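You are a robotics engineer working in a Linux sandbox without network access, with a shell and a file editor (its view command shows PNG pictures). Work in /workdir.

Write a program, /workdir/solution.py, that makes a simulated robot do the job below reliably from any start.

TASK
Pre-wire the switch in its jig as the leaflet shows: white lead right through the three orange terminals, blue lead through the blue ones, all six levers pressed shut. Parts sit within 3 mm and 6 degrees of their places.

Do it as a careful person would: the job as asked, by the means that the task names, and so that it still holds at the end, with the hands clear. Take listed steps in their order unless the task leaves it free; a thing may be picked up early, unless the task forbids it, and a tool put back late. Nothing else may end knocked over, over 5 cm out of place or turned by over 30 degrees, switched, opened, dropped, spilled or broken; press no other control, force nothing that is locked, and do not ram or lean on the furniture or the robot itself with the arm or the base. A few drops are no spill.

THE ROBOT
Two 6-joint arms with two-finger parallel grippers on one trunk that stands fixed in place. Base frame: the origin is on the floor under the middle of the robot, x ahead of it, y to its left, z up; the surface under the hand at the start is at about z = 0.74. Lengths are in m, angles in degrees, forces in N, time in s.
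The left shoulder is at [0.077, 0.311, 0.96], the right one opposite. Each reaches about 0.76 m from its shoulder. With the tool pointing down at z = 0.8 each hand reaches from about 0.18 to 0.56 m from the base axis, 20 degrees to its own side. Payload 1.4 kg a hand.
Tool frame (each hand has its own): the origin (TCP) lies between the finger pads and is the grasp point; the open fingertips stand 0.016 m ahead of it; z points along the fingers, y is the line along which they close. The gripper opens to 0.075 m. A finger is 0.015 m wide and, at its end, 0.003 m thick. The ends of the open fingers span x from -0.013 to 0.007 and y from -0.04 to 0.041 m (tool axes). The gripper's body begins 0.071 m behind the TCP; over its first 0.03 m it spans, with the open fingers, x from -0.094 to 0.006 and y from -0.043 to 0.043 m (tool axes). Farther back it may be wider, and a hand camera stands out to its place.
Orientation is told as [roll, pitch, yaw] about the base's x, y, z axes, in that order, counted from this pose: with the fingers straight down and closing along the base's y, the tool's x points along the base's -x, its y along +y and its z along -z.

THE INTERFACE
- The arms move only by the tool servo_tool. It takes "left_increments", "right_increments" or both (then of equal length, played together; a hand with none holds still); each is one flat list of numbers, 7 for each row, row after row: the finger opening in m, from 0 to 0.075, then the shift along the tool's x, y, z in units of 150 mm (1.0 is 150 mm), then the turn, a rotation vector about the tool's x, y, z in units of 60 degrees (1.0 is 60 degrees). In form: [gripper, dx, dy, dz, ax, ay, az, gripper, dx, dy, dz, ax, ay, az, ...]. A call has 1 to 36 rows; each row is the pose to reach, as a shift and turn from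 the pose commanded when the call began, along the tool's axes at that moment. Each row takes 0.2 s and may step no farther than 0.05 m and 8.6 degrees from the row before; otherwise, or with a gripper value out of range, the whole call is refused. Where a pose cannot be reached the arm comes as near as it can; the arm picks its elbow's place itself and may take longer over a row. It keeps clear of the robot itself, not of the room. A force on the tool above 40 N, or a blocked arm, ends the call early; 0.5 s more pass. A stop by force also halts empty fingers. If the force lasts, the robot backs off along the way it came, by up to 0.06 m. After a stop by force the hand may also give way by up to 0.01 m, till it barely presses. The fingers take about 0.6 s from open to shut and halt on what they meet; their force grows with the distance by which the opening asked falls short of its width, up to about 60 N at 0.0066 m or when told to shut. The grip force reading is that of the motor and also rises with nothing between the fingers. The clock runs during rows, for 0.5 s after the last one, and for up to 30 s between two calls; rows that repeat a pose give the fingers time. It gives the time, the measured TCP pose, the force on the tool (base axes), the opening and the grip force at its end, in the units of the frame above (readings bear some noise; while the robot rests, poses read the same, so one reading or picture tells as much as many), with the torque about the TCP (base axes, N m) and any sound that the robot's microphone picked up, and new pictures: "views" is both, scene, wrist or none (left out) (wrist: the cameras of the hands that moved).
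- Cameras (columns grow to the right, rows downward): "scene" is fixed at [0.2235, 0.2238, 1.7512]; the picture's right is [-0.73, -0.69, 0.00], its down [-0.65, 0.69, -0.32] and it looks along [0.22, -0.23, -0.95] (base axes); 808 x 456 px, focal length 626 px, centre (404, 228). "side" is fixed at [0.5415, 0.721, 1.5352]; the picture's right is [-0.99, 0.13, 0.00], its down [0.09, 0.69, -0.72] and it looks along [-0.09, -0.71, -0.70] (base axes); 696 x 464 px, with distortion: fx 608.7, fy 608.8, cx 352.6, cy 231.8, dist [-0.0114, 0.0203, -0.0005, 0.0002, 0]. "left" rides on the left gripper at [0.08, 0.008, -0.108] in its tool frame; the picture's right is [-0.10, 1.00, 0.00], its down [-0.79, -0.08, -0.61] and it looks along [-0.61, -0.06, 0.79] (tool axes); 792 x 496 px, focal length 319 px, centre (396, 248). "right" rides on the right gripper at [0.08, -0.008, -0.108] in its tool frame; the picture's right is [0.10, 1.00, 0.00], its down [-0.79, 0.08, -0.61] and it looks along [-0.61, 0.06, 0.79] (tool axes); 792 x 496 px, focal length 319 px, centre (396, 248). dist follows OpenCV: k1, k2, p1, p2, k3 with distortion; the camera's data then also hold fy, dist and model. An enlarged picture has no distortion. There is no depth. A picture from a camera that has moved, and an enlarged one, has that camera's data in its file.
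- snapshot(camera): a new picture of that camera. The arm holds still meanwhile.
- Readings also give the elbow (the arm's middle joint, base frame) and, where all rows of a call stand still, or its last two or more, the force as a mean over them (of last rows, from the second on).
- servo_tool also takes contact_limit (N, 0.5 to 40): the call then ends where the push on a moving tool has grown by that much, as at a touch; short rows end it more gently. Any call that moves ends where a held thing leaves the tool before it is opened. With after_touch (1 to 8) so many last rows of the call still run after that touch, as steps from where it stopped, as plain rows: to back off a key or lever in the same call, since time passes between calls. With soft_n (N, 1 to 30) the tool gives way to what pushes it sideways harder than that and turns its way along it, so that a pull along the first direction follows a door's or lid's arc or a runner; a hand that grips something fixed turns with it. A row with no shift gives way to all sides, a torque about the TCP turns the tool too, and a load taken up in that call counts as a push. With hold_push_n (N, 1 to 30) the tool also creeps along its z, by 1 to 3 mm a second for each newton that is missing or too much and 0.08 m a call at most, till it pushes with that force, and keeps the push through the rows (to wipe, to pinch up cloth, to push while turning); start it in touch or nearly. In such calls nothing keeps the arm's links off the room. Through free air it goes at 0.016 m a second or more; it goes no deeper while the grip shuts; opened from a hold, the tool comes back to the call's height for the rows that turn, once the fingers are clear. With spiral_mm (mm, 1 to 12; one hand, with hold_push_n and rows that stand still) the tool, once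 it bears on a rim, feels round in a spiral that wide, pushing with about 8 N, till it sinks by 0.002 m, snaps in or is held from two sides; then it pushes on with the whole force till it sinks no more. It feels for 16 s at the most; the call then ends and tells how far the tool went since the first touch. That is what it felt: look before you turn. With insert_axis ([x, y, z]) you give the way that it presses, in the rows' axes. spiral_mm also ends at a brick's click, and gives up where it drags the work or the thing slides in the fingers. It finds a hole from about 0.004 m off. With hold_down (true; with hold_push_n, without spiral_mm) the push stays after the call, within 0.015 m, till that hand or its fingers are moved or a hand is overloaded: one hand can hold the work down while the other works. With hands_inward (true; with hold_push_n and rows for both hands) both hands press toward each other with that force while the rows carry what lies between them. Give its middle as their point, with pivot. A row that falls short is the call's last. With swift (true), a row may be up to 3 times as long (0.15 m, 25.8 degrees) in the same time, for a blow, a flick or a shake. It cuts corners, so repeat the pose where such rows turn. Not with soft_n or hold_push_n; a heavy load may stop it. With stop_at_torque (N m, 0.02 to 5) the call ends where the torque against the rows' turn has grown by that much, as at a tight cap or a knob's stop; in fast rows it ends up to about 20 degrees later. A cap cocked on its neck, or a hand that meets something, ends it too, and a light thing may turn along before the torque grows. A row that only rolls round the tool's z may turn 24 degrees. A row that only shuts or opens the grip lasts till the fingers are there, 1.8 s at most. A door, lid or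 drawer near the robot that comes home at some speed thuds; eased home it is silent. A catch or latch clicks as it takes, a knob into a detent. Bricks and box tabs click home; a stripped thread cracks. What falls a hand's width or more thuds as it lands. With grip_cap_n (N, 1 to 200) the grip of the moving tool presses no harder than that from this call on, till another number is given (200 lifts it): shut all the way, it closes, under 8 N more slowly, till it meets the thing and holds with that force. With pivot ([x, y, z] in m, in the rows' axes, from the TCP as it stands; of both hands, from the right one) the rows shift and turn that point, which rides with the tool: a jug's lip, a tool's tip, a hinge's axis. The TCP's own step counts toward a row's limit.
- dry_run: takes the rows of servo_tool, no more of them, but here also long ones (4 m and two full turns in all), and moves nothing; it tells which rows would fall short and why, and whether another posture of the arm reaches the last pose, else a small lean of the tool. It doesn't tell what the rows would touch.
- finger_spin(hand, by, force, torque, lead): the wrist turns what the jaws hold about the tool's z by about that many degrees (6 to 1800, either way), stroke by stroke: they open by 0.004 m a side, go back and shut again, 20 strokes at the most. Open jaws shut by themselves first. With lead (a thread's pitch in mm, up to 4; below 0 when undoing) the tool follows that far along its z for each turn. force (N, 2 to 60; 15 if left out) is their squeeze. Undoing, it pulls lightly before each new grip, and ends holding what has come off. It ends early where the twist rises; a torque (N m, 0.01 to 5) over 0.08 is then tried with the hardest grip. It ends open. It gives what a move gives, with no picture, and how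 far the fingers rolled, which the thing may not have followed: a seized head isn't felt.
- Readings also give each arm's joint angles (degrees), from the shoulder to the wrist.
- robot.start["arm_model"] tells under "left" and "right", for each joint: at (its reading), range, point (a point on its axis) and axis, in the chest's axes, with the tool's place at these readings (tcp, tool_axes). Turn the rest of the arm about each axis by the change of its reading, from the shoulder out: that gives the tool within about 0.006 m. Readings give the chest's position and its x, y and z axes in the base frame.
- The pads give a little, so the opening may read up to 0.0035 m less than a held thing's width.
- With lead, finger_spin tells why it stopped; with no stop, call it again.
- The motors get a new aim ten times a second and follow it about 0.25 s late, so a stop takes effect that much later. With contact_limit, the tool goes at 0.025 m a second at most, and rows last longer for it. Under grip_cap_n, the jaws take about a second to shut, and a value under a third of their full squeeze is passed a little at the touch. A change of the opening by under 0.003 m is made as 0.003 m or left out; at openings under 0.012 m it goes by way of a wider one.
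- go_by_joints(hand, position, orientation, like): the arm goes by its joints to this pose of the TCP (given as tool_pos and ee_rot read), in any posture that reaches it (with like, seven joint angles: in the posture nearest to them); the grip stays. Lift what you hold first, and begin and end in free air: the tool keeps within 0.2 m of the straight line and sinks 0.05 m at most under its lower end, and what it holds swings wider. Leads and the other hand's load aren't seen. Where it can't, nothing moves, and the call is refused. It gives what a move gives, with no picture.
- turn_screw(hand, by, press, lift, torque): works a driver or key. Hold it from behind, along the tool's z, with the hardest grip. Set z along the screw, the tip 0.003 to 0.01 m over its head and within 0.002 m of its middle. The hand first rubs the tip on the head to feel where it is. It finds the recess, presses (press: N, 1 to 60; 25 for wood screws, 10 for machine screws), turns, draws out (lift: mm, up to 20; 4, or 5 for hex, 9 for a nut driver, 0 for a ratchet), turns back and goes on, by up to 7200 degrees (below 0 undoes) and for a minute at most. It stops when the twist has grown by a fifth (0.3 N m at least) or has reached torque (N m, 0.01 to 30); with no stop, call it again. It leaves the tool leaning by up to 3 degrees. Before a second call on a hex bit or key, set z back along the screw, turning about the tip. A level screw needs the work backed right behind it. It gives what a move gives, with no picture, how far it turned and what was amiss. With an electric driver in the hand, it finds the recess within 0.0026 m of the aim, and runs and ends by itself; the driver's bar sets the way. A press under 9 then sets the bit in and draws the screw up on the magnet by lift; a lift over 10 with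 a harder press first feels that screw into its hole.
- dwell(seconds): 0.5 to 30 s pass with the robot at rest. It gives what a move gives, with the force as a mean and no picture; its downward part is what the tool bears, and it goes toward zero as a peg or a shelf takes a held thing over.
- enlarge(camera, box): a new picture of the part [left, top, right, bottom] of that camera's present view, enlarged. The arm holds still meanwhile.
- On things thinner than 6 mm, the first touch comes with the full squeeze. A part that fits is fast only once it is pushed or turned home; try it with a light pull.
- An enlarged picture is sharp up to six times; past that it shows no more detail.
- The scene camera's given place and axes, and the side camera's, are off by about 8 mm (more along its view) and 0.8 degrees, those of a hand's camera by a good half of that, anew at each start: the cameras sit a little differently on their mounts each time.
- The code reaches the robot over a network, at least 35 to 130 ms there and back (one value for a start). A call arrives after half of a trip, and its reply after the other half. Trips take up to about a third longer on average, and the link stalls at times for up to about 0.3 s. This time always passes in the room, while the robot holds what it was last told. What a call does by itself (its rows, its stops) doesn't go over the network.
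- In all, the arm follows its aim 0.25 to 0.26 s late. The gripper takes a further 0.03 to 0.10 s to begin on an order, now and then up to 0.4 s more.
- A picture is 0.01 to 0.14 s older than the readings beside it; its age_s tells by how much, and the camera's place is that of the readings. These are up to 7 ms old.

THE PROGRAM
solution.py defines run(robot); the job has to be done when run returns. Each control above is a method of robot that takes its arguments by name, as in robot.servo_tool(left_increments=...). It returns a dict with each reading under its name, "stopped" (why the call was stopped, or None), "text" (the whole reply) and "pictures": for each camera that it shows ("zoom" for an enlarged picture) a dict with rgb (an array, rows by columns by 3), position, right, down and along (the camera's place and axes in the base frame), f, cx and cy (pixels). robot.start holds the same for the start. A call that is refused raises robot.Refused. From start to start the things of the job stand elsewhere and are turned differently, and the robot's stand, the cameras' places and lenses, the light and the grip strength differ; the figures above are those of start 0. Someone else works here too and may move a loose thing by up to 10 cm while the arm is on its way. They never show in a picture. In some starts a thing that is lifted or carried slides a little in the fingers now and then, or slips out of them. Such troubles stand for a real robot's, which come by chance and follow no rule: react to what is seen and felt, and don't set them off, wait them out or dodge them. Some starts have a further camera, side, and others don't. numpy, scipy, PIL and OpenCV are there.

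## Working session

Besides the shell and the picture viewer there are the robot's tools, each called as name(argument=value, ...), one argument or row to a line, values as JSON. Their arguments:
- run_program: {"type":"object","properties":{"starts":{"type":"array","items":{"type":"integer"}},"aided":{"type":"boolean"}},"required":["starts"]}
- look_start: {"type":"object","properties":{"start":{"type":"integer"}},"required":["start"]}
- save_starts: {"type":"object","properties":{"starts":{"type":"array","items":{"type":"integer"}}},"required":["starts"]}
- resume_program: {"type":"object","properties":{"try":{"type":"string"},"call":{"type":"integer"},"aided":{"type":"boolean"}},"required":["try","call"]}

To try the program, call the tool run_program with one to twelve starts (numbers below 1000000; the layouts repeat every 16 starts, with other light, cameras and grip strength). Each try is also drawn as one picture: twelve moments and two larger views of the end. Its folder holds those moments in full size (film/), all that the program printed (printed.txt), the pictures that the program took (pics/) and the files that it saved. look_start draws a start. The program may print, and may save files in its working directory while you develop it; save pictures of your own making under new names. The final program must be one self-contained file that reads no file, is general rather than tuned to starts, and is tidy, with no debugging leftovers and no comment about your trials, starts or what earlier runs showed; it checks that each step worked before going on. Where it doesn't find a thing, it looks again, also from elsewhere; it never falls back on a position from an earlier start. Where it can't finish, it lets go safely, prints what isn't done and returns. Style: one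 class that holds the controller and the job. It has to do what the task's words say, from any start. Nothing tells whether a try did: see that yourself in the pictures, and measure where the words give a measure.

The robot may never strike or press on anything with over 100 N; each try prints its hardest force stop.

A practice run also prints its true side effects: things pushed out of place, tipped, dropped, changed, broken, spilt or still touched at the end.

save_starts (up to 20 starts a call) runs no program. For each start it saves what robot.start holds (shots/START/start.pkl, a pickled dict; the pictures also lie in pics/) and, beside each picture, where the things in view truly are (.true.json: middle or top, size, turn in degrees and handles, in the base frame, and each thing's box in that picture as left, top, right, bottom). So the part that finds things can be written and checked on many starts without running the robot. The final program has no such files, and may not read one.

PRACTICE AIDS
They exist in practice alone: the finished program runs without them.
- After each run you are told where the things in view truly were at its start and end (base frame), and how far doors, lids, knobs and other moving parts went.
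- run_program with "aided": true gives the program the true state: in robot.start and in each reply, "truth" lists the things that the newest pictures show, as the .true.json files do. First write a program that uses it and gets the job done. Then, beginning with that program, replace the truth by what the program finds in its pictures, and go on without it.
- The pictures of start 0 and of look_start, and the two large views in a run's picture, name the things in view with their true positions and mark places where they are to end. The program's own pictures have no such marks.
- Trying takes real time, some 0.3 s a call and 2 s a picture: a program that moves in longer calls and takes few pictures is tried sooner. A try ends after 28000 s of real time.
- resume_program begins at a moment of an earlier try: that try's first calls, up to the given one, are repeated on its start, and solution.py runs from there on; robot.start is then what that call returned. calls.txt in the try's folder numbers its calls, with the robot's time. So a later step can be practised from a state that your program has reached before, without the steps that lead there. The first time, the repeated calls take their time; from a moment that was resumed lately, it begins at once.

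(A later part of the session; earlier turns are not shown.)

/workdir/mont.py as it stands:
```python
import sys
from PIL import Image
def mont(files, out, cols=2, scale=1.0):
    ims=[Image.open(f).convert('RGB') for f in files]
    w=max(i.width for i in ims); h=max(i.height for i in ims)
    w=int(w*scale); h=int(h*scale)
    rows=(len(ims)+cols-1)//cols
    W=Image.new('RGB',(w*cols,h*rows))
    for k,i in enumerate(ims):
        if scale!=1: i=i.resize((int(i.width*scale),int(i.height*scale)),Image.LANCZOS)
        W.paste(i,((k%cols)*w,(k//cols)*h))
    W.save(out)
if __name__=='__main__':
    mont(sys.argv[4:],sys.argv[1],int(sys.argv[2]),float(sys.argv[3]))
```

run_program(
  starts=[568,569,570,571,572,573,574,575],
)

```text
start 568: the program ran to its end; ended at 438 s after 253 calls; force stops 0; side effects: none; picture: runs/074_start568/film.png
truly, at the start (base frame, m): lever-terminal switch middle [0.496, 0.293, 0.754], turned 73.0 degrees; white bridge lead middle [0.502, -0.09, 0.765], turned -90.0 degrees; blue bridge lead middle [0.458, -0.09, 0.765], turned -90.0 degrees; grey bell push module middle [0.47, 0.49, 0.757], turned -90.0 degrees; white socket module middle [0.47, 0.435, 0.757], turned -90.0 degrees; cream switch module middle [0.47, 0.38, 0.757], turned -90.0 degrees; first orange terminal lever middle [0.493, 0.315, 0.776], turned to 60.0 degrees (shut 0.0, open 60.0); second orange terminal lever middle [0.487, 0.296, 0.776], turned to 60.0 degrees (shut 0.0, open 60.0); red pigtail middle [0.561, 0.484, 0.788], turned -90.0 degrees; third orange terminal lever middle [0.482, 0.277, 0.776], turned to 60.0 degrees (shut 0.0, open 60.0); brown pigtail middle [0.562, 0.452, 0.788], turned -90.0 degrees; first blue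 terminal lever middle [0.511, 0.309, 0.776], turned to 60.0 degrees (shut 0.0, open 60.0); white pigtail middle [0.562, 0.418, 0.788], turned -90.0 degrees; second blue terminal lever middle [0.505, 0.29, 0.776], turned to 60.0 degrees (shut 0.0, open 60.0); third blue terminal lever middle [0.5, 0.272, 0.776], turned to 60.0 degrees (shut 0.0, open 60.0); blue pigtail middle [0.597, 0.483, 0.788], turned -90.0 degrees
truly, at the end (base frame, m): lever-terminal switch middle [0.525, 0.1, 0.772], turned -91.0 degrees; white bridge lead middle [0.536, 0.07, 0.781], turned -90.0 degrees; blue bridge lead middle [0.514, 0.07, 0.781], turned -90.0 degrees; white socket module middle [0.47, 0.435, 0.757], turned -90.0 degrees; grey bell push module middle [0.47, 0.49, 0.757], turned -90.0 degrees; cream switch module middle [0.47, 0.38, 0.757], turned -90.0 degrees; brown pigtail middle [0.562, 0.452, 0.788], turned -90.0 degrees; red pigtail middle [0.561, 0.484, 0.788], turned -90.0 degrees; white pigtail middle [0.562, 0.418, 0.788], turned -90.0 degrees; green pigtail middle [0.597, 0.45, 0.788], turned -90.0 degrees; blue pigtail middle [0.597, 0.483, 0.788], turned -90.0 degrees; black pigtail middle [0.598, 0.418, 0.788], turned -90.0 degrees; yellow pigtail middle [0.598, 0.386, 0.788], turned -90.0 degrees
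truly, parts that move: first orange terminal lever turns from 0 (shut) to 60 (open) degrees: 60 at the start, 0 to 60 on the way, -0 at the end; second orange terminal lever turns from 0 (shut) to 60 (open) degrees: 60 at the start, 0 to 60 on the way, -0 at the end; third orange terminal lever turns from 0 (shut) to 60 (open) degrees: 60 at the start, 0 to 60 on the way, 0 at the end; first blue terminal lever turns from 0 (shut) to 60 (open) degrees: 60 at the start, 0 to 60 on the way, 0 at the end; second blue terminal lever turns from 0 (shut) to 60 (open) degrees: 60 at the start, 0 to 60 on the way, 0 at the end; third blue terminal lever turns from 0 (shut) to 60 (open) degrees: 60 at the start, 0.1 to 60 on the way, 0.1 at the end

start 569: the program ran to its end; ended at 427 s after 264 calls; force stops 0; side effects: none; picture: runs/074_start569/film.png
truly, at the start (base frame, m): lever-terminal switch middle [0.502, 0.3, 0.754], turned 178.0 degrees; white bridge lead middle [0.452, -0.09, 0.765], turned -90.0 degrees; blue bridge lead middle [0.408, -0.09, 0.765], turned -90.0 degrees; grey bell push module middle [0.42, 0.49, 0.757], turned -90.0 degrees; white socket module middle [0.42, 0.435, 0.757], turned -90.0 degrees; cream switch module middle [0.42, 0.38, 0.757], turned -90.0 degrees; red pigtail middle [0.511, 0.484, 0.788], turned -90.0 degrees; brown pigtail middle [0.512, 0.452, 0.788], turned -90.0 degrees; white pigtail middle [0.512, 0.418, 0.788], turned -90.0 degrees; first blue terminal lever middle [0.482, 0.31, 0.776], turned to 60.0 degrees (shut 0.0, open 60.0); blue pigtail middle [0.547, 0.483, 0.788], turned -90.0 degrees; green pigtail middle [0.547, 0.45, 0.788], turned -90.0 degrees; first orange terminal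 lever middle [0.482, 0.291, 0.776], turned to 60.0 degrees (shut 0.0, open 60.0); black pigtail middle [0.548, 0.418, 0.788], turned -90.0 degrees; second blue terminal lever middle [0.502, 0.309, 0.776], turned to 60.0 degrees (shut 0.0, open 60.0); yellow pigtail middle [0.548, 0.386, 0.788], turned -90.0 degrees
truly, at the end (base frame, m): lever-terminal switch middle [0.476, 0.1, 0.772], turned -90.0 degrees; white bridge lead middle [0.487, 0.069, 0.781], turned -90.0 degrees; blue bridge lead middle [0.464, 0.069, 0.781], turned -91.0 degrees; white socket module middle [0.42, 0.435, 0.757], turned -90.0 degrees; grey bell push module middle [0.42, 0.49, 0.757], turned -90.0 degrees; cream switch module middle [0.42, 0.38, 0.757], turned -90.0 degrees; brown pigtail middle [0.512, 0.452, 0.788], turned -90.0 degrees; white pigtail middle [0.512, 0.418, 0.788], turned -90.0 degrees; red pigtail middle [0.511, 0.484, 0.788], turned -90.0 degrees; green pigtail middle [0.547, 0.45, 0.788], turned -90.0 degrees; black pigtail middle [0.548, 0.418, 0.788], turned -90.0 degrees; blue pigtail middle [0.547, 0.483, 0.788], turned -90.0 degrees; yellow pigtail middle [0.548, 0.386, 0.788], turned -90.0 degrees; third blue terminal lever middle [0.462, 0.119, 0.787], turned to 0.0 degrees (shut 0.0, open 60.0); third orange terminal lever middle [0.489, 0.119, 0.787], turned to 0.0 degrees (shut 0.0, open 60.0); second blue terminal lever middle [0.462, 0.1, 0.787], turned to 0.0 degrees (shut 0.0, open 60.0)
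truly, parts that move: first blue terminal lever turns from 0 (shut) to 60 (open) degrees: 60 at the start, 0 to 60 on the way, 0 at the end; first orange terminal lever turns from 0 (shut) to 60 (open) degrees: 60 at the start, 0 to 60 on the way, -0 at the end; second blue terminal lever turns from 0 (shut) to 60 (open) degrees: 60 at the start, 0 to 60 on the way, 0 at the end; second orange terminal lever turns from 0 (shut) to 60 (open) degrees: 60 at the start, 0 to 60 on the way, -0 at the end; third orange terminal lever turns from 0 (shut) to 60 (open) degrees: 60 at the start, 0 to 60 on the way, 0 at the end; third blue terminal lever turns from 0 (shut) to 60 (open) degrees: 60 at the start, 0 to 60 on the way, 0 at the end
Mishap: the switch lies badly in the fingers

start 570: the program ran to its end; ended at 384 s after 233 calls; force stops 0; side effects: none; picture: runs/074_start570/film.png
truly, at the start (base frame, m): lever-terminal switch middle [0.56, 0.191, 0.754], turned -117.0 degrees; white bridge lead middle [0.452, -0.19, 0.765], turned -90.0 degrees; blue bridge lead middle [0.408, -0.19, 0.765], turned -90.0 degrees; grey bell push module middle [0.42, 0.39, 0.757], turned -90.0 degrees; white socket module middle [0.42, 0.335, 0.757], turned -90.0 degrees; red pigtail middle [0.511, 0.384, 0.788], turned -90.0 degrees; cream switch module middle [0.42, 0.28, 0.757], turned -90.0 degrees; brown pigtail middle [0.512, 0.352, 0.788], turned -90.0 degrees; white pigtail middle [0.512, 0.318, 0.788], turned -90.0 degrees; blue pigtail middle [0.547, 0.383, 0.788], turned -90.0 degrees; green pigtail middle [0.547, 0.35, 0.788], turned -90.0 degrees; black pigtail middle [0.548, 0.318, 0.788], turned -90.0 degrees; yellow pigtail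 middle [0.548, 0.286, 0.788], turned -90.0 degrees; triple switch leaflet middle [0.676, -0.122, 0.873], turned -87.0 degrees; white face plate middle [0.44, 0.705, 0.757], turned -90.0 degrees; third blue terminal lever middle [0.56, 0.213, 0.776], turned to 60.0 degrees (shut 0.0, open 60.0)
truly, at the end (base frame, m): lever-terminal switch middle [0.475, 0.001, 0.772], turned -90.0 degrees; white bridge lead middle [0.486, -0.03, 0.781], turned -91.0 degrees; blue bridge lead middle [0.464, -0.03, 0.781], turned -91.0 degrees; grey bell push module middle [0.42, 0.39, 0.757], turned -90.0 degrees; white socket module middle [0.42, 0.335, 0.757], turned -90.0 degrees; cream switch module middle [0.42, 0.28, 0.757], turned -90.0 degrees; red pigtail middle [0.511, 0.384, 0.788], turned -90.0 degrees; brown pigtail middle [0.512, 0.352, 0.788], turned -90.0 degrees; white pigtail middle [0.512, 0.318, 0.788], turned -90.0 degrees; blue pigtail middle [0.547, 0.383, 0.788], turned -90.0 degrees; green pigtail middle [0.547, 0.35, 0.788], turned -90.0 degrees; black pigtail middle [0.548, 0.318, 0.788], turned -90.0 degrees; white face plate middle [0.44, 0.705, 0.757], turned -90.0 degrees; first blue terminal lever middle [0.461, -0.019, 0.787], turned to 0.0 degrees (shut 0.0, open 60.0); yellow pigtail middle [0.548, 0.286, 0.788], turned -90.0 degrees; second blue terminal lever middle [0.462, 0.001, 0.787], turned to 0.0 degrees (shut 0.0, open 60.0)
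truly, parts that move: third blue terminal lever turns from 0 (shut) to 60 (open) degrees: 60 at the start, 0 to 60 on the way, 0 at the end; second blue terminal lever turns from 0 (shut) to 60 (open) degrees: 60 at the start, 0 to 60 on the way, 0 at the end; first blue terminal lever turns from 0 (shut) to 60 (open) degrees: 60 at the start, 0 to 60 on the way, 0 at the end; first orange terminal lever turns from 0 (shut) to 60 (open) degrees: 60 at the start, 0 to 60 on the way, -0 at the end; second orange terminal lever turns from 0 (shut) to 60 (open) degrees: 60 at the start, 0 to 60 on the way, -0 at the end; third orange terminal lever turns from 0 (shut) to 60 (open) degrees: 60 at the start, 0 to 60 on the way, 0 at the end

start 571: the program ran to its end; ended at 400 s after 236 calls; force stops 0; side effects: none; picture: runs/074_start571/film.png
truly, at the start (base frame, m): lever-terminal switch middle [0.395, 0.198, 0.754], turned 13.0 degrees; white bridge lead middle [0.452, -0.19, 0.765], turned -90.0 degrees; blue bridge lead middle [0.408, -0.19, 0.765], turned -90.0 degrees; grey bell push module middle [0.42, 0.39, 0.757], turned -90.0 degrees; white socket module middle [0.42, 0.335, 0.757], turned -90.0 degrees; red pigtail middle [0.511, 0.384, 0.788], turned -90.0 degrees; cream switch module middle [0.42, 0.28, 0.757], turned -90.0 degrees; brown pigtail middle [0.512, 0.352, 0.788], turned -90.0 degrees; white pigtail middle [0.512, 0.318, 0.788], turned -90.0 degrees; third orange terminal lever middle [0.374, 0.203, 0.776], turned to 60.0 degrees (shut 0.0, open 60.0); second orange terminal lever middle [0.393, 0.207, 0.776], turned to 60.0 degrees (shut 0.0, open 60.0); first orange terminal lever middle [0.412, 0.211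, 0.776], turned to 60.0 degrees (shut 0.0, open 60.0); blue pigtail middle [0.547, 0.383, 0.788], turned -90.0 degrees; green pigtail middle [0.547, 0.35, 0.788], turned -90.0 degrees; third blue terminal lever middle [0.378, 0.184, 0.776], turned to 60.0 degrees (shut 0.0, open 60.0); second blue terminal lever middle [0.397, 0.188, 0.776], turned to 60.0 degrees (shut 0.0, open 60.0)
truly, at the end (base frame, m): lever-terminal switch middle [0.475, 0.0, 0.772], turned -90.0 degrees; white bridge lead middle [0.486, -0.03, 0.781], turned -91.0 degrees; blue bridge lead middle [0.463, -0.03, 0.781], turned -92.0 degrees; grey bell push module middle [0.42, 0.39, 0.757], turned -90.0 degrees; white socket module middle [0.42, 0.335, 0.757], turned -90.0 degrees; cream switch module middle [0.42, 0.28, 0.757], turned -90.0 degrees; red pigtail middle [0.511, 0.384, 0.788], turned -90.0 degrees; brown pigtail middle [0.512, 0.352, 0.788], turned -90.0 degrees; white pigtail middle [0.512, 0.318, 0.788], turned -90.0 degrees; blue pigtail middle [0.547, 0.383, 0.788], turned -90.0 degrees; green pigtail middle [0.547, 0.35, 0.788], turned -90.0 degrees; black pigtail middle [0.548, 0.318, 0.788], turned -90.0 degrees; yellow pigtail middle [0.548, 0.286, 0.788], turned -90.0 degrees; white face plate middle [0.44, 0.705, 0.757], turned -90.0 degrees; first blue terminal lever middle [0.461, -0.019, 0.787], turned to 0.0 degrees (shut 0.0, open 60.0); first orange terminal lever middle [0.489, -0.019, 0.787], turned to -0.0 degrees (shut 0.0, open 60.0)
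truly, parts that move: third orange terminal lever turns from 0 (shut) to 60 (open) degrees: 60 at the start, 0 to 60 on the way, 0 at the end; second orange terminal lever turns from 0 (shut) to 60 (open) degrees: 60 at the start, 0 to 60 on the way, -0 at the end; first orange terminal lever turns from 0 (shut) to 60 (open) degrees: 60 at the start, 0 to 60 on the way, -0 at the end; third blue terminal lever turns from 0 (shut) to 60 (open) degrees: 60 at the start, 0 to 60 on the way, 0 at the end; second blue terminal lever turns from 0 (shut) to 60 (open) degrees: 60 at the start, 0 to 60 on the way, 0 at the end; first blue terminal lever turns from 0 (shut) to 60 (open) degrees: 60 at the start, 0 to 60 on the way, 0 at the end

start 572: the program ran to its end; ended at 428 s after 260 calls; force stops 0; side effects: none; picture: runs/074_start572/film.png
truly, at the start (base frame, m): lever-terminal switch middle [0.46, 0.137, 0.754], turned 90.0 degrees; white bridge lead middle [0.452, -0.24, 0.765], turned -90.0 degrees; blue bridge lead middle [0.408, -0.24, 0.765], turned -90.0 degrees; grey bell push module middle [0.42, 0.34, 0.757], turned -90.0 degrees; white socket module middle [0.42, 0.285, 0.757], turned -90.0 degrees; red pigtail middle [0.511, 0.334, 0.788], turned -90.0 degrees; brown pigtail middle [0.512, 0.302, 0.788], turned -90.0 degrees; cream switch module middle [0.42, 0.23, 0.757], turned -90.0 degrees; white pigtail middle [0.512, 0.268, 0.788], turned -90.0 degrees; blue pigtail middle [0.547, 0.333, 0.788], turned -90.0 degrees; green pigtail middle [0.547, 0.3, 0.788], turned -90.0 degrees; black pigtail middle [0.548, 0.268, 0.788], turned -90.0 degrees; first orange terminal lever middle [0.45, 0.156, 0.776], turned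 to 60.0 degrees (shut 0.0, open 60.0); yellow pigtail middle [0.548, 0.236, 0.788], turned -90.0 degrees; white face plate middle [0.44, 0.655, 0.757], turned -90.0 degrees; first blue terminal lever middle [0.469, 0.156, 0.776], turned to 60.0 degrees (shut 0.0, open 60.0)
truly, at the end (base frame, m): lever-terminal switch middle [0.476, -0.05, 0.772], turned -90.0 degrees; white bridge lead middle [0.487, -0.082, 0.781], turned -90.0 degrees; blue bridge lead middle [0.465, -0.081, 0.781], turned -90.0 degrees; grey bell push module middle [0.42, 0.34, 0.757], turned -90.0 degrees; white socket module middle [0.42, 0.285, 0.757], turned -90.0 degrees; red pigtail middle [0.511, 0.334, 0.788], turned -90.0 degrees; cream switch module middle [0.42, 0.23, 0.757], turned -90.0 degrees; brown pigtail middle [0.512, 0.302, 0.788], turned -90.0 degrees; white face plate middle [0.44, 0.655, 0.757], turned -90.0 degrees; first blue terminal lever middle [0.462, -0.07, 0.787], turned to 0.0 degrees (shut 0.0, open 60.0); blue pigtail middle [0.547, 0.333, 0.788], turned -90.0 degrees; white pigtail middle [0.512, 0.268, 0.788], turned -90.0 degrees; second blue terminal lever middle [0.462, -0.05, 0.787], turned to 0.0 degrees (shut 0.0, open 60.0); first orange terminal lever middle [0.489, -0.07, 0.787], turned to -0.0 degrees (shut 0.0, open 60.0); green pigtail middle [0.547, 0.3, 0.788], turned -90.0 degrees; third blue terminal lever middle [0.462, -0.031, 0.787], turned to 0.0 degrees (shut 0.0, open 60.0)
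truly, parts that move: first orange terminal lever turns from 0 (shut) to 60 (open) degrees: 60 at the start, 0 to 60 on the way, -0 at the end; first blue terminal lever turns from 0 (shut) to 60 (open) degrees: 60 at the start, 0 to 60 on the way, 0 at the end; third orange terminal lever turns from 0 (shut) to 60 (open) degrees: 60 at the start, 0 to 60 on the way, -0 at the end; third blue terminal lever turns from 0 (shut) to 60 (open) degrees: 60 at the start, 0 to 60 on the way, 0 at the end; second orange terminal lever turns from 0 (shut) to 60 (open) degrees: 60 at the start, 0 to 60 on the way, -0 at the end; second blue terminal lever turns from 0 (shut) to 60 (open) degrees: 60 at the start, 0 to 60 on the way, 0 at the end

start 573: the program ran to its end; ended at 384 s after 230 calls; force stops 0; side effects: none; picture: runs/074_start573/film.png
truly, at the start (base frame, m): lever-terminal switch middle [0.453, 0.077, 0.754], turned -141.0 degrees; white bridge lead middle [0.502, -0.24, 0.765], turned -90.0 degrees; blue bridge lead middle [0.458, -0.24, 0.765], turned -90.0 degrees; grey bell push module middle [0.47, 0.34, 0.757], turned -90.0 degrees; white socket module middle [0.47, 0.285, 0.757], turned -90.0 degrees; cream switch module middle [0.47, 0.23, 0.757], turned -90.0 degrees; red pigtail middle [0.561, 0.334, 0.788], turned -90.0 degrees; brown pigtail middle [0.562, 0.302, 0.788], turned -90.0 degrees; white pigtail middle [0.562, 0.268, 0.788], turned -90.0 degrees; blue pigtail middle [0.597, 0.333, 0.788], turned -90.0 degrees; green pigtail middle [0.597, 0.3, 0.788], turned -90.0 degrees; white face plate middle [0.49, 0.655, 0.757], turned -90.0 degrees; black pigtail middle [0.598, 0.268, 0.788], turned -90.0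 degrees; yellow pigtail middle [0.598, 0.236, 0.788], turned -90.0 degrees; third blue terminal lever middle [0.462, 0.097, 0.776], turned to 60.0 degrees (shut 0.0, open 60.0); second blue terminal lever middle [0.447, 0.084, 0.776], turned to 60.0 degrees (shut 0.0, open 60.0)
truly, at the end (base frame, m): lever-terminal switch middle [0.526, -0.049, 0.772], turned -90.0 degrees; white bridge lead middle [0.536, -0.08, 0.781], turned -91.0 degrees; blue bridge lead middle [0.514, -0.08, 0.781], turned -91.0 degrees; grey bell push module middle [0.47, 0.34, 0.757], turned -90.0 degrees; white socket module middle [0.47, 0.285, 0.757], turned -90.0 degrees; cream switch module middle [0.47, 0.23, 0.757], turned -90.0 degrees; first blue terminal lever middle [0.512, -0.069, 0.787], turned to 0.0 degrees (shut 0.0, open 60.0); red pigtail middle [0.561, 0.334, 0.788], turned -90.0 degrees; white face plate middle [0.49, 0.655, 0.757], turned -90.0 degrees; second blue terminal lever middle [0.512, -0.049, 0.787], turned to 0.0 degrees (shut 0.0, open 60.0); brown pigtail middle [0.562, 0.302, 0.788], turned -90.0 degrees; first orange terminal lever middle [0.539, -0.069, 0.787], turned to -0.0 degrees (shut 0.0, open 60.0); third blue terminal lever middle [0.512, -0.03, 0.787], turned to 0.0 degrees (shut 0.0, open 60.0); white pigtail middle [0.562, 0.268, 0.788], turned -90.0 degrees; second orange terminal lever middle [0.539, -0.049, 0.787], turned to -0.0 degrees (shut 0.0, open 60.0); blue pigtail middle [0.597, 0.333, 0.788], turned -90.0 degrees
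truly, parts that move: third blue terminal lever turns from 0 (shut) to 60 (open) degrees: 60 at the start, 0 to 60 on the way, 0 at the end; second blue terminal lever turns from 0 (shut) to 60 (open) degrees: 60 at the start, 0 to 60 on the way, 0 at the end; first orange terminal lever turns from 0 (shut) to 60 (open) degrees: 60 at the start, 0 to 60 on the way, -0 at the end; first blue terminal lever turns from 0 (shut) to 60 (open) degrees: 60 at the start, 0 to 60 on the way, 0 at the end; second orange terminal lever turns from 0 (shut) to 60 (open) degrees: 60 at the start, 0 to 60 on the way, -0 at the end; third orange terminal lever turns from 0 (shut) to 60 (open) degrees: 60 at the start, 0 to 60 on the way, 0 at the end

start 574: the program ran to its end; ended at 626 s after 367 calls; force stops 0; side effects: none; picture: runs/074_start574/film.png
truly, at the start (base frame, m): lever-terminal switch middle [0.451, 0.183, 0.754], turned 111.0 degrees; white bridge lead middle [0.452, -0.19, 0.765], turned -90.0 degrees; blue bridge lead middle [0.408, -0.19, 0.765], turned -90.0 degrees; grey bell push module middle [0.42, 0.39, 0.757], turned -90.0 degrees; white socket module middle [0.42, 0.335, 0.757], turned -90.0 degrees; cream switch module middle [0.42, 0.28, 0.757], turned -90.0 degrees; red pigtail middle [0.511, 0.384, 0.788], turned -90.0 degrees; brown pigtail middle [0.512, 0.352, 0.788], turned -90.0 degrees; white pigtail middle [0.512, 0.318, 0.788], turned -90.0 degrees; blue pigtail middle [0.547, 0.383, 0.788], turned -90.0 degrees; green pigtail middle [0.547, 0.35, 0.788], turned -90.0 degrees; first orange terminal lever middle [0.435, 0.197, 0.776], turned to 60.0 degrees (shut 0.0, open 60.0); black pigtail middle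 [0.548, 0.318, 0.788], turned -90.0 degrees; first blue terminal lever middle [0.453, 0.204, 0.776], turned to 60.0 degrees (shut 0.0, open 60.0); yellow pigtail middle [0.548, 0.286, 0.788], turned -90.0 degrees; second orange terminal lever middle [0.442, 0.179, 0.776], turned to 60.0 degrees (shut 0.0, open 60.0)
truly, at the end (base frame, m): lever-terminal switch middle [0.475, 0.0, 0.772], turned -91.0 degrees; white bridge lead middle [0.485, -0.031, 0.781], turned -92.0 degrees; blue bridge lead middle [0.464, -0.031, 0.781], turned -91.0 degrees; grey bell push module middle [0.42, 0.39, 0.757], turned -90.0 degrees; white socket module middle [0.42, 0.335, 0.757], turned -90.0 degrees; cream switch module middle [0.42, 0.28, 0.757], turned -90.0 degrees; red pigtail middle [0.511, 0.384, 0.788], turned -90.0 degrees; brown pigtail middle [0.512, 0.352, 0.788], turned -90.0 degrees; white pigtail middle [0.512, 0.318, 0.788], turned -90.0 degrees; blue pigtail middle [0.547, 0.383, 0.788], turned -90.0 degrees; green pigtail middle [0.547, 0.35, 0.788], turned -90.0 degrees; black pigtail middle [0.548, 0.318, 0.788], turned -90.0 degrees; yellow pigtail middle [0.548, 0.286, 0.788], turned -90.0 degrees; white face plate middle [0.44, 0.705, 0.757], turned -90.0 degrees; first blue terminal lever middle [0.461, -0.019, 0.787], turned to -0.0 degrees (shut 0.0, open 60.0); first orange terminal lever middle [0.488, -0.019, 0.787], turned to -0.0 degrees (shut 0.0, open 60.0)
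truly, parts that move: first orange terminal lever turns from 0 (shut) to 60 (open) degrees: 60 at the start, 0 to 60 on the way, -0 at the end; first blue terminal lever turns from 0 (shut) to 60 (open) degrees: 60 at the start, 0 to 60 on the way, -0 at the end; second orange terminal lever turns from 0 (shut) to 60 (open) degrees: 60 at the start, 0 to 60 on the way, -0 at the end; third orange terminal lever turns from 0 (shut) to 60 (open) degrees: 60 at the start, 0 to 60 on the way, 0 at the end; third blue terminal lever turns from 0 (shut) to 60 (open) degrees: 60 at the start, 0 to 60 on the way, 0 at the end; second blue terminal lever turns from 0 (shut) to 60 (open) degrees: 60 at the start, 0 to 60 on the way, 0 at the end
Mishap: stopped in row 7 (right hand): the held thing left the tool; the commanded pose is now the measured one
Mishap: stopped in row 7 (right hand): the held thing left the tool; the commanded pose is now the measured one

start 575: the program ran to its end; ended at 549 s after 313 calls; force stops 0; side effects: none; picture: runs/074_start575/film.png
truly, at the start (base frame, m): lever-terminal switch middle [0.505, 0.174, 0.754], turned -124.0 degrees; white bridge lead middle [0.502, -0.19, 0.765], turned -90.0 degrees; blue bridge lead middle [0.458, -0.19, 0.765], turned -90.0 degrees; grey bell push module middle [0.47, 0.39, 0.757], turned -90.0 degrees; white socket module middle [0.47, 0.335, 0.757], turned -90.0 degrees; cream switch module middle [0.47, 0.28, 0.757], turned -90.0 degrees; red pigtail middle [0.561, 0.384, 0.788], turned -90.0 degrees; brown pigtail middle [0.562, 0.353, 0.788], turned -90.0 degrees; white pigtail middle [0.562, 0.318, 0.788], turned -90.0 degrees; blue pigtail middle [0.597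, 0.384, 0.788], turned -90.0 degrees; green pigtail middle [0.597, 0.35, 0.788], turned -90.0 degrees; black pigtail middle [0.598, 0.318, 0.788], turned -90.0 degrees; third blue terminal lever middle [0.508, 0.195, 0.776], turned to 60.0 degrees (shut 0.0, open 60.0); second blue terminal lever middle [0.497, 0.179, 0.776], turned to 60.0 degrees (shut 0.0, open 60.0); first blue terminal lever middle [0.486, 0.163, 0.776], turned to 60.0 degrees (shut 0.0, open 60.0); yellow pigtail middle [0.598, 0.286, 0.788], turned -90.0 degrees
truly, at the end (base frame, m): lever-terminal switch middle [0.525, 0.0, 0.772], turned -91.0 degrees; white bridge lead middle [0.536, -0.03, 0.781], turned -90.0 degrees; blue bridge lead middle [0.515, -0.03, 0.781], turned -90.0 degrees; grey bell push module middle [0.47, 0.39, 0.757], turned -90.0 degrees; white socket module middle [0.47, 0.335, 0.757], turned -90.0 degrees; cream switch module middle [0.47, 0.28, 0.757], turned -90.0 degrees; red pigtail middle [0.561, 0.384, 0.788], turned -90.0 degrees; brown pigtail middle [0.562, 0.353, 0.788], turned -90.0 degrees; white pigtail middle [0.562, 0.318, 0.788], turned -90.0 degrees; blue pigtail middle [0.597, 0.384, 0.788], turned -90.0 degrees; green pigtail middle [0.597, 0.35, 0.788], turned -90.0 degrees; first blue terminal lever middle [0.511, -0.019, 0.787], turned to 0.0 degrees (shut 0.0, open 60.0); white face plate middle [0.49, 0.705, 0.757], turned -90.0 degrees; black pigtail middle [0.598, 0.318, 0.788], turned -90.0 degrees; second blue terminal lever middle [0.511, 0.001, 0.787], turned to 0.0 degrees (shut 0.0, open 60.0); first orange terminal lever middle [0.539, -0.019, 0.787], turned to -0.0 degrees (shut 0.0, open 60.0)
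truly, parts that move: third blue terminal lever turns from 0 (shut) to 60 (open) degrees: 60 at the start, 0 to 60 on the way, 0 at the end; second blue terminal lever turns from 0 (shut) to 60 (open) degrees: 60 at the start, 0 to 60 on the way, 0 at the end; first blue terminal lever turns from 0 (shut) to 60 (open) degrees: 60 at the start, 0 to 60 on the way, 0 at the end; first orange terminal lever turns from 0 (shut) to 60 (open) degrees: 60 at the start, 0 to 60 on the way, -0 at the end; second orange terminal lever turns from 0 (shut) to 60 (open) degrees: 60 at the start, 0 to 60 on the way, -0 at the end; third orange terminal lever turns from 0 (shut) to 60 (open) degrees: 60 at the start, 0 to 60 on the way, -0 at the end
Mishap: stopped in row 7 (right hand): the held thing left the tool; the commanded pose is now the measured one
```

View /workdir/runs/074_start574/film.png

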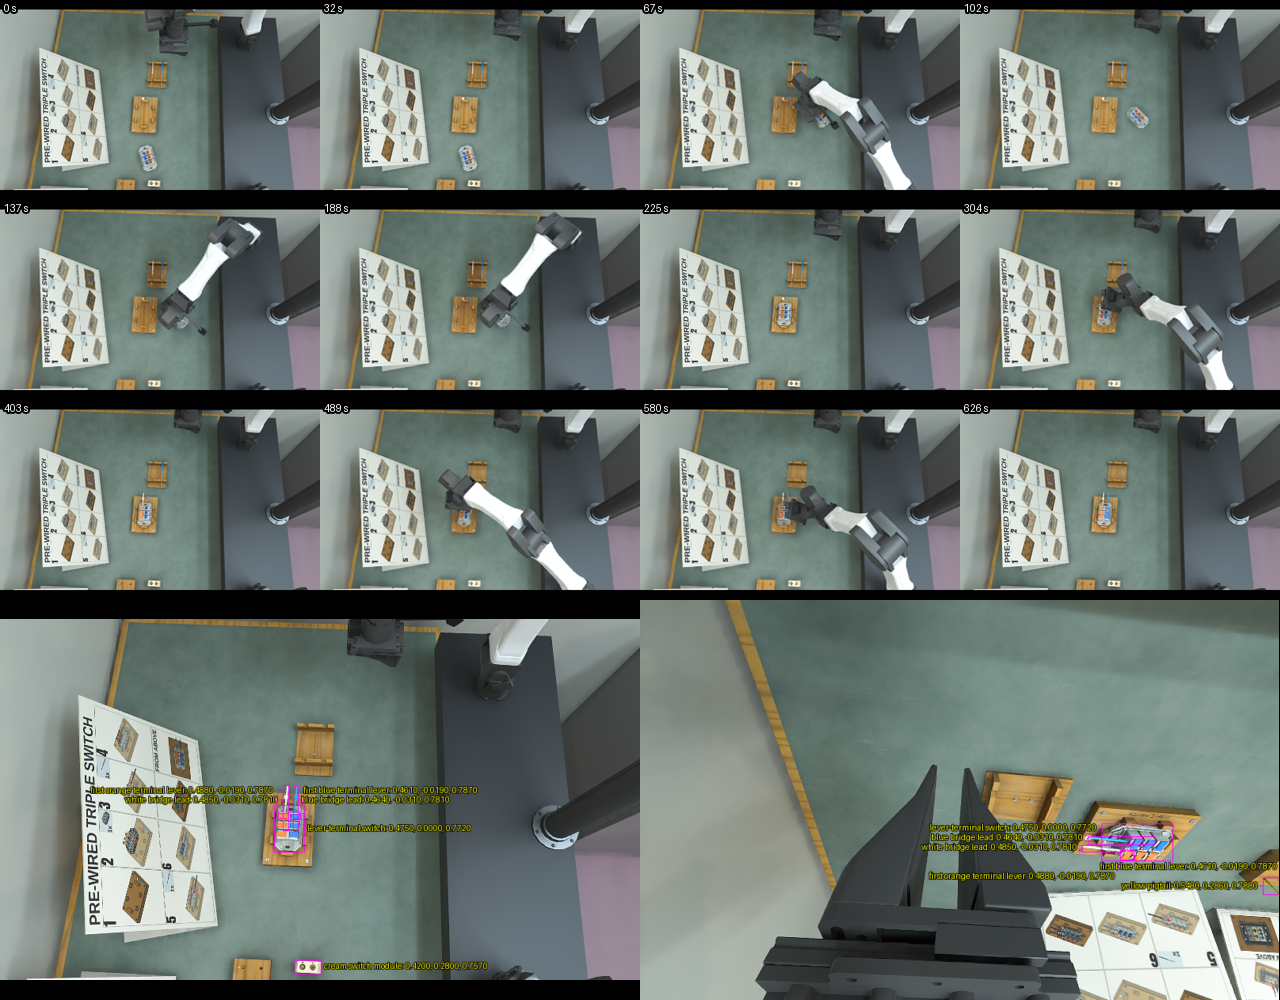

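View /workdir/runs/074_start575/film.png

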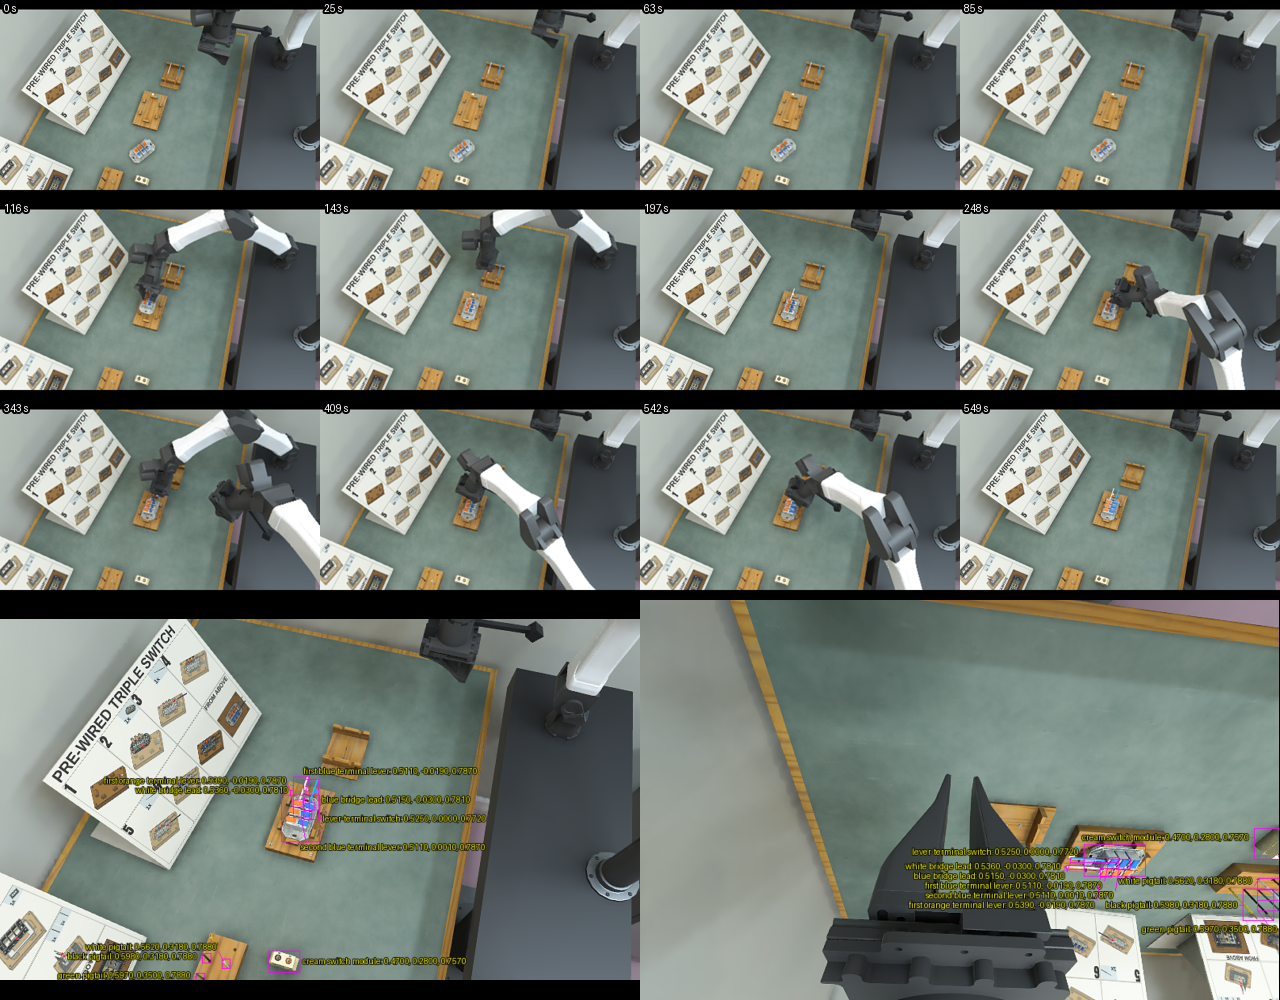

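```bash
cd /workdir && ls runs/074_start574; ls runs/074_start574/pics | wc -l; for s in 574 575 569; do echo == $s; grep -av "servo_tool$\|enlarge$\|snapshot$\|go_by_joints$" runs/074_start$s/calls.txt | head; done; ls runs/074_start574/pics | head -150 | tr '\n' ' '
```

```text
calls.txt
film
film.png
pics
printed.txt
solution.py
258
== 574
== 575
== 569
000_left.json 000_left.png 000_right.json 000_right.png 000_scene.json 000_scene.png 000_side.json 000_side.png 007_zoom.json 007_zoom.png 009_zoom.json 009_zoom.png 010_scene.json 010_scene.png 011_zoom.json 011_zoom.png 012_zoom.json 012_zoom.png 013_zoom.json 013_zoom.png 014_zoom.json 014_zoom.png 017_zoom.json 017_zoom.png 021_zoom.json 021_zoom.png 024_zoom.json 024_zoom.png 025_zoom.json 025_zoom.png 026_zoom.json 026_zoom.png 027_scene.json 027_scene.png 031_zoom.json 031_zoom.png 033_zoom.json 033_zoom.png 040_zoom.json 040_zoom.png 044_zoom.json 044_zoom.png 046_zoom.json 046_zoom.png 054_zoom.json 054_zoom.png 057_zoom.json 057_zoom.png 058_zoom.json 058_zoom.png 059_zoom.json 059_zoom.png 060_scene.json 060_scene.png 064_zoom.json 064_zoom.png 066_zoom.json 066_zoom.png 072_zoom.json 072_zoom.png 081_scene.json 081_scene.png 082_zoom.json 082_zoom.png 085_zoom.json 085_zoom.png 089_zoom.json 089_zoom.png 091_zoom.json 091_zoom.png 092_zoom.json 092_zoom.png 093_scene.json 093_scene.png 097_zoom.json 097_zoom.png 099_zoom.json 099_zoom.png 105_zoom.json 105_zoom.png 113_scene.json 113_scene.png 114_zoom.json 114_zoom.png 116_zoom.json 116_zoom.png 120_zoom.json 120_zoom.png 122_zoom.json 122_zoom.png 123_zoom.json 123_zoom.png 124_scene.json 124_scene.png 127_zoom.json 127_zoom.png 130_zoom.json 130_zoom.png 136_zoom.json 136_zoom.png 139_zoom.json 139_zoom.png 141_zoom.json 141_zoom.png 155_zoom.json 155_zoom.png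 158_zoom.json 158_zoom.png 159_zoom.json 159_zoom.png 160_zoom.json 160_zoom.png 161_scene.json 161_scene.png 164_zoom.json 164_zoom.png 166_zoom.json 166_zoom.png 173_zoom.json 173_zoom.png 175_zoom.json 175_zoom.png 179_zoom.json 179_zoom.png 180_zoom.json 180_zoom.png 183_zoom.json 183_zoom.png 184_zoom.json 184_zoom.png 187_zoom.json 187_zoom.png 188_zoom.json 188_zoom.png 191_zoom.json 191_zoom.png 192_zoom.json 192_zoom.png 194_zoom.json 194_zoom.png 195_zoom.json 195_zoom.png 197_zoom.json 197_zoom.png 198_zoom.json 198_zoom.png 200_zoom.json 200_zoom.png 201_zoom.json 201_zoom.png 
```

```bash
cd /workdir && sed -n '60,76p;94,108p;125,137p' runs/074_start574/calls.txt | tr '\n' ';'; echo; ls runs/074_start575/pics/*.png | sed -n 15,30p | xargs -n1 basename | tr '\n' ' '; P=runs/074_start574/pics; python3 mont.py /tmp/m.png 3 0.55 $P/066_zoom.png $P/072_zoom.png $P/082_zoom.png $P/099_zoom.png $P/105_zoom.png $P/114_zoom.png $P/130_zoom.png $P/136_zoom.png $P/139_zoom.png
```

```text
60 94.5 s servo_tool;61 95.3 s go_by_joints;62 96.2 s servo_tool;63 97.4 s servo_tool;64 101.8 s servo_tool;65 102.5 s go_by_joints;66 102.6 s snapshot;67 102.8 s enlarge;68 108.5 s servo_tool;69 108.5 s enlarge;70 113.6 s servo_tool;71 117.5 s servo_tool;72 117.6 s enlarge;73 121.5 s servo_tool;74 121.5 s enlarge;75 121.6 s enlarge;76 121.7 s snapshot;94 151.1 s enlarge;95 156.5 s servo_tool;96 156.5 s enlarge;97 161.1 s servo_tool;98 165.0 s servo_tool;99 165.1 s enlarge;100 169.2 s servo_tool;101 169.2 s enlarge;102 169.3 s enlarge;103 169.5 s snapshot;104 171.7 s servo_tool;105 176.0 s servo_tool;106 176.1 s enlarge;107 178.5 s servo_tool;108 178.5 s enlarge;125 211.7 s servo_tool;126 214.0 s servo_tool;127 216.3 s servo_tool;128 217.6 s servo_tool;129 220.0 s servo_tool;130 220.1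 s enlarge;131 224.9 s servo_tool;132 225.0 s enlarge;133 225.2 s enlarge;134 225.3 s enlarge;135 225.4 s snapshot;136 227.4 s servo_tool;137 232.0 s servo_tool;
025_zoom.png 026_zoom.png 027_scene.png 031_zoom.png 033_zoom.png 046_scene.png 047_zoom.png 050_zoom.png 054_zoom.png 057_zoom.png 058_zoom.png 059_scene.png 063_zoom.png 065_zoom.png 072_zoom.png 076_zoom.png 
```

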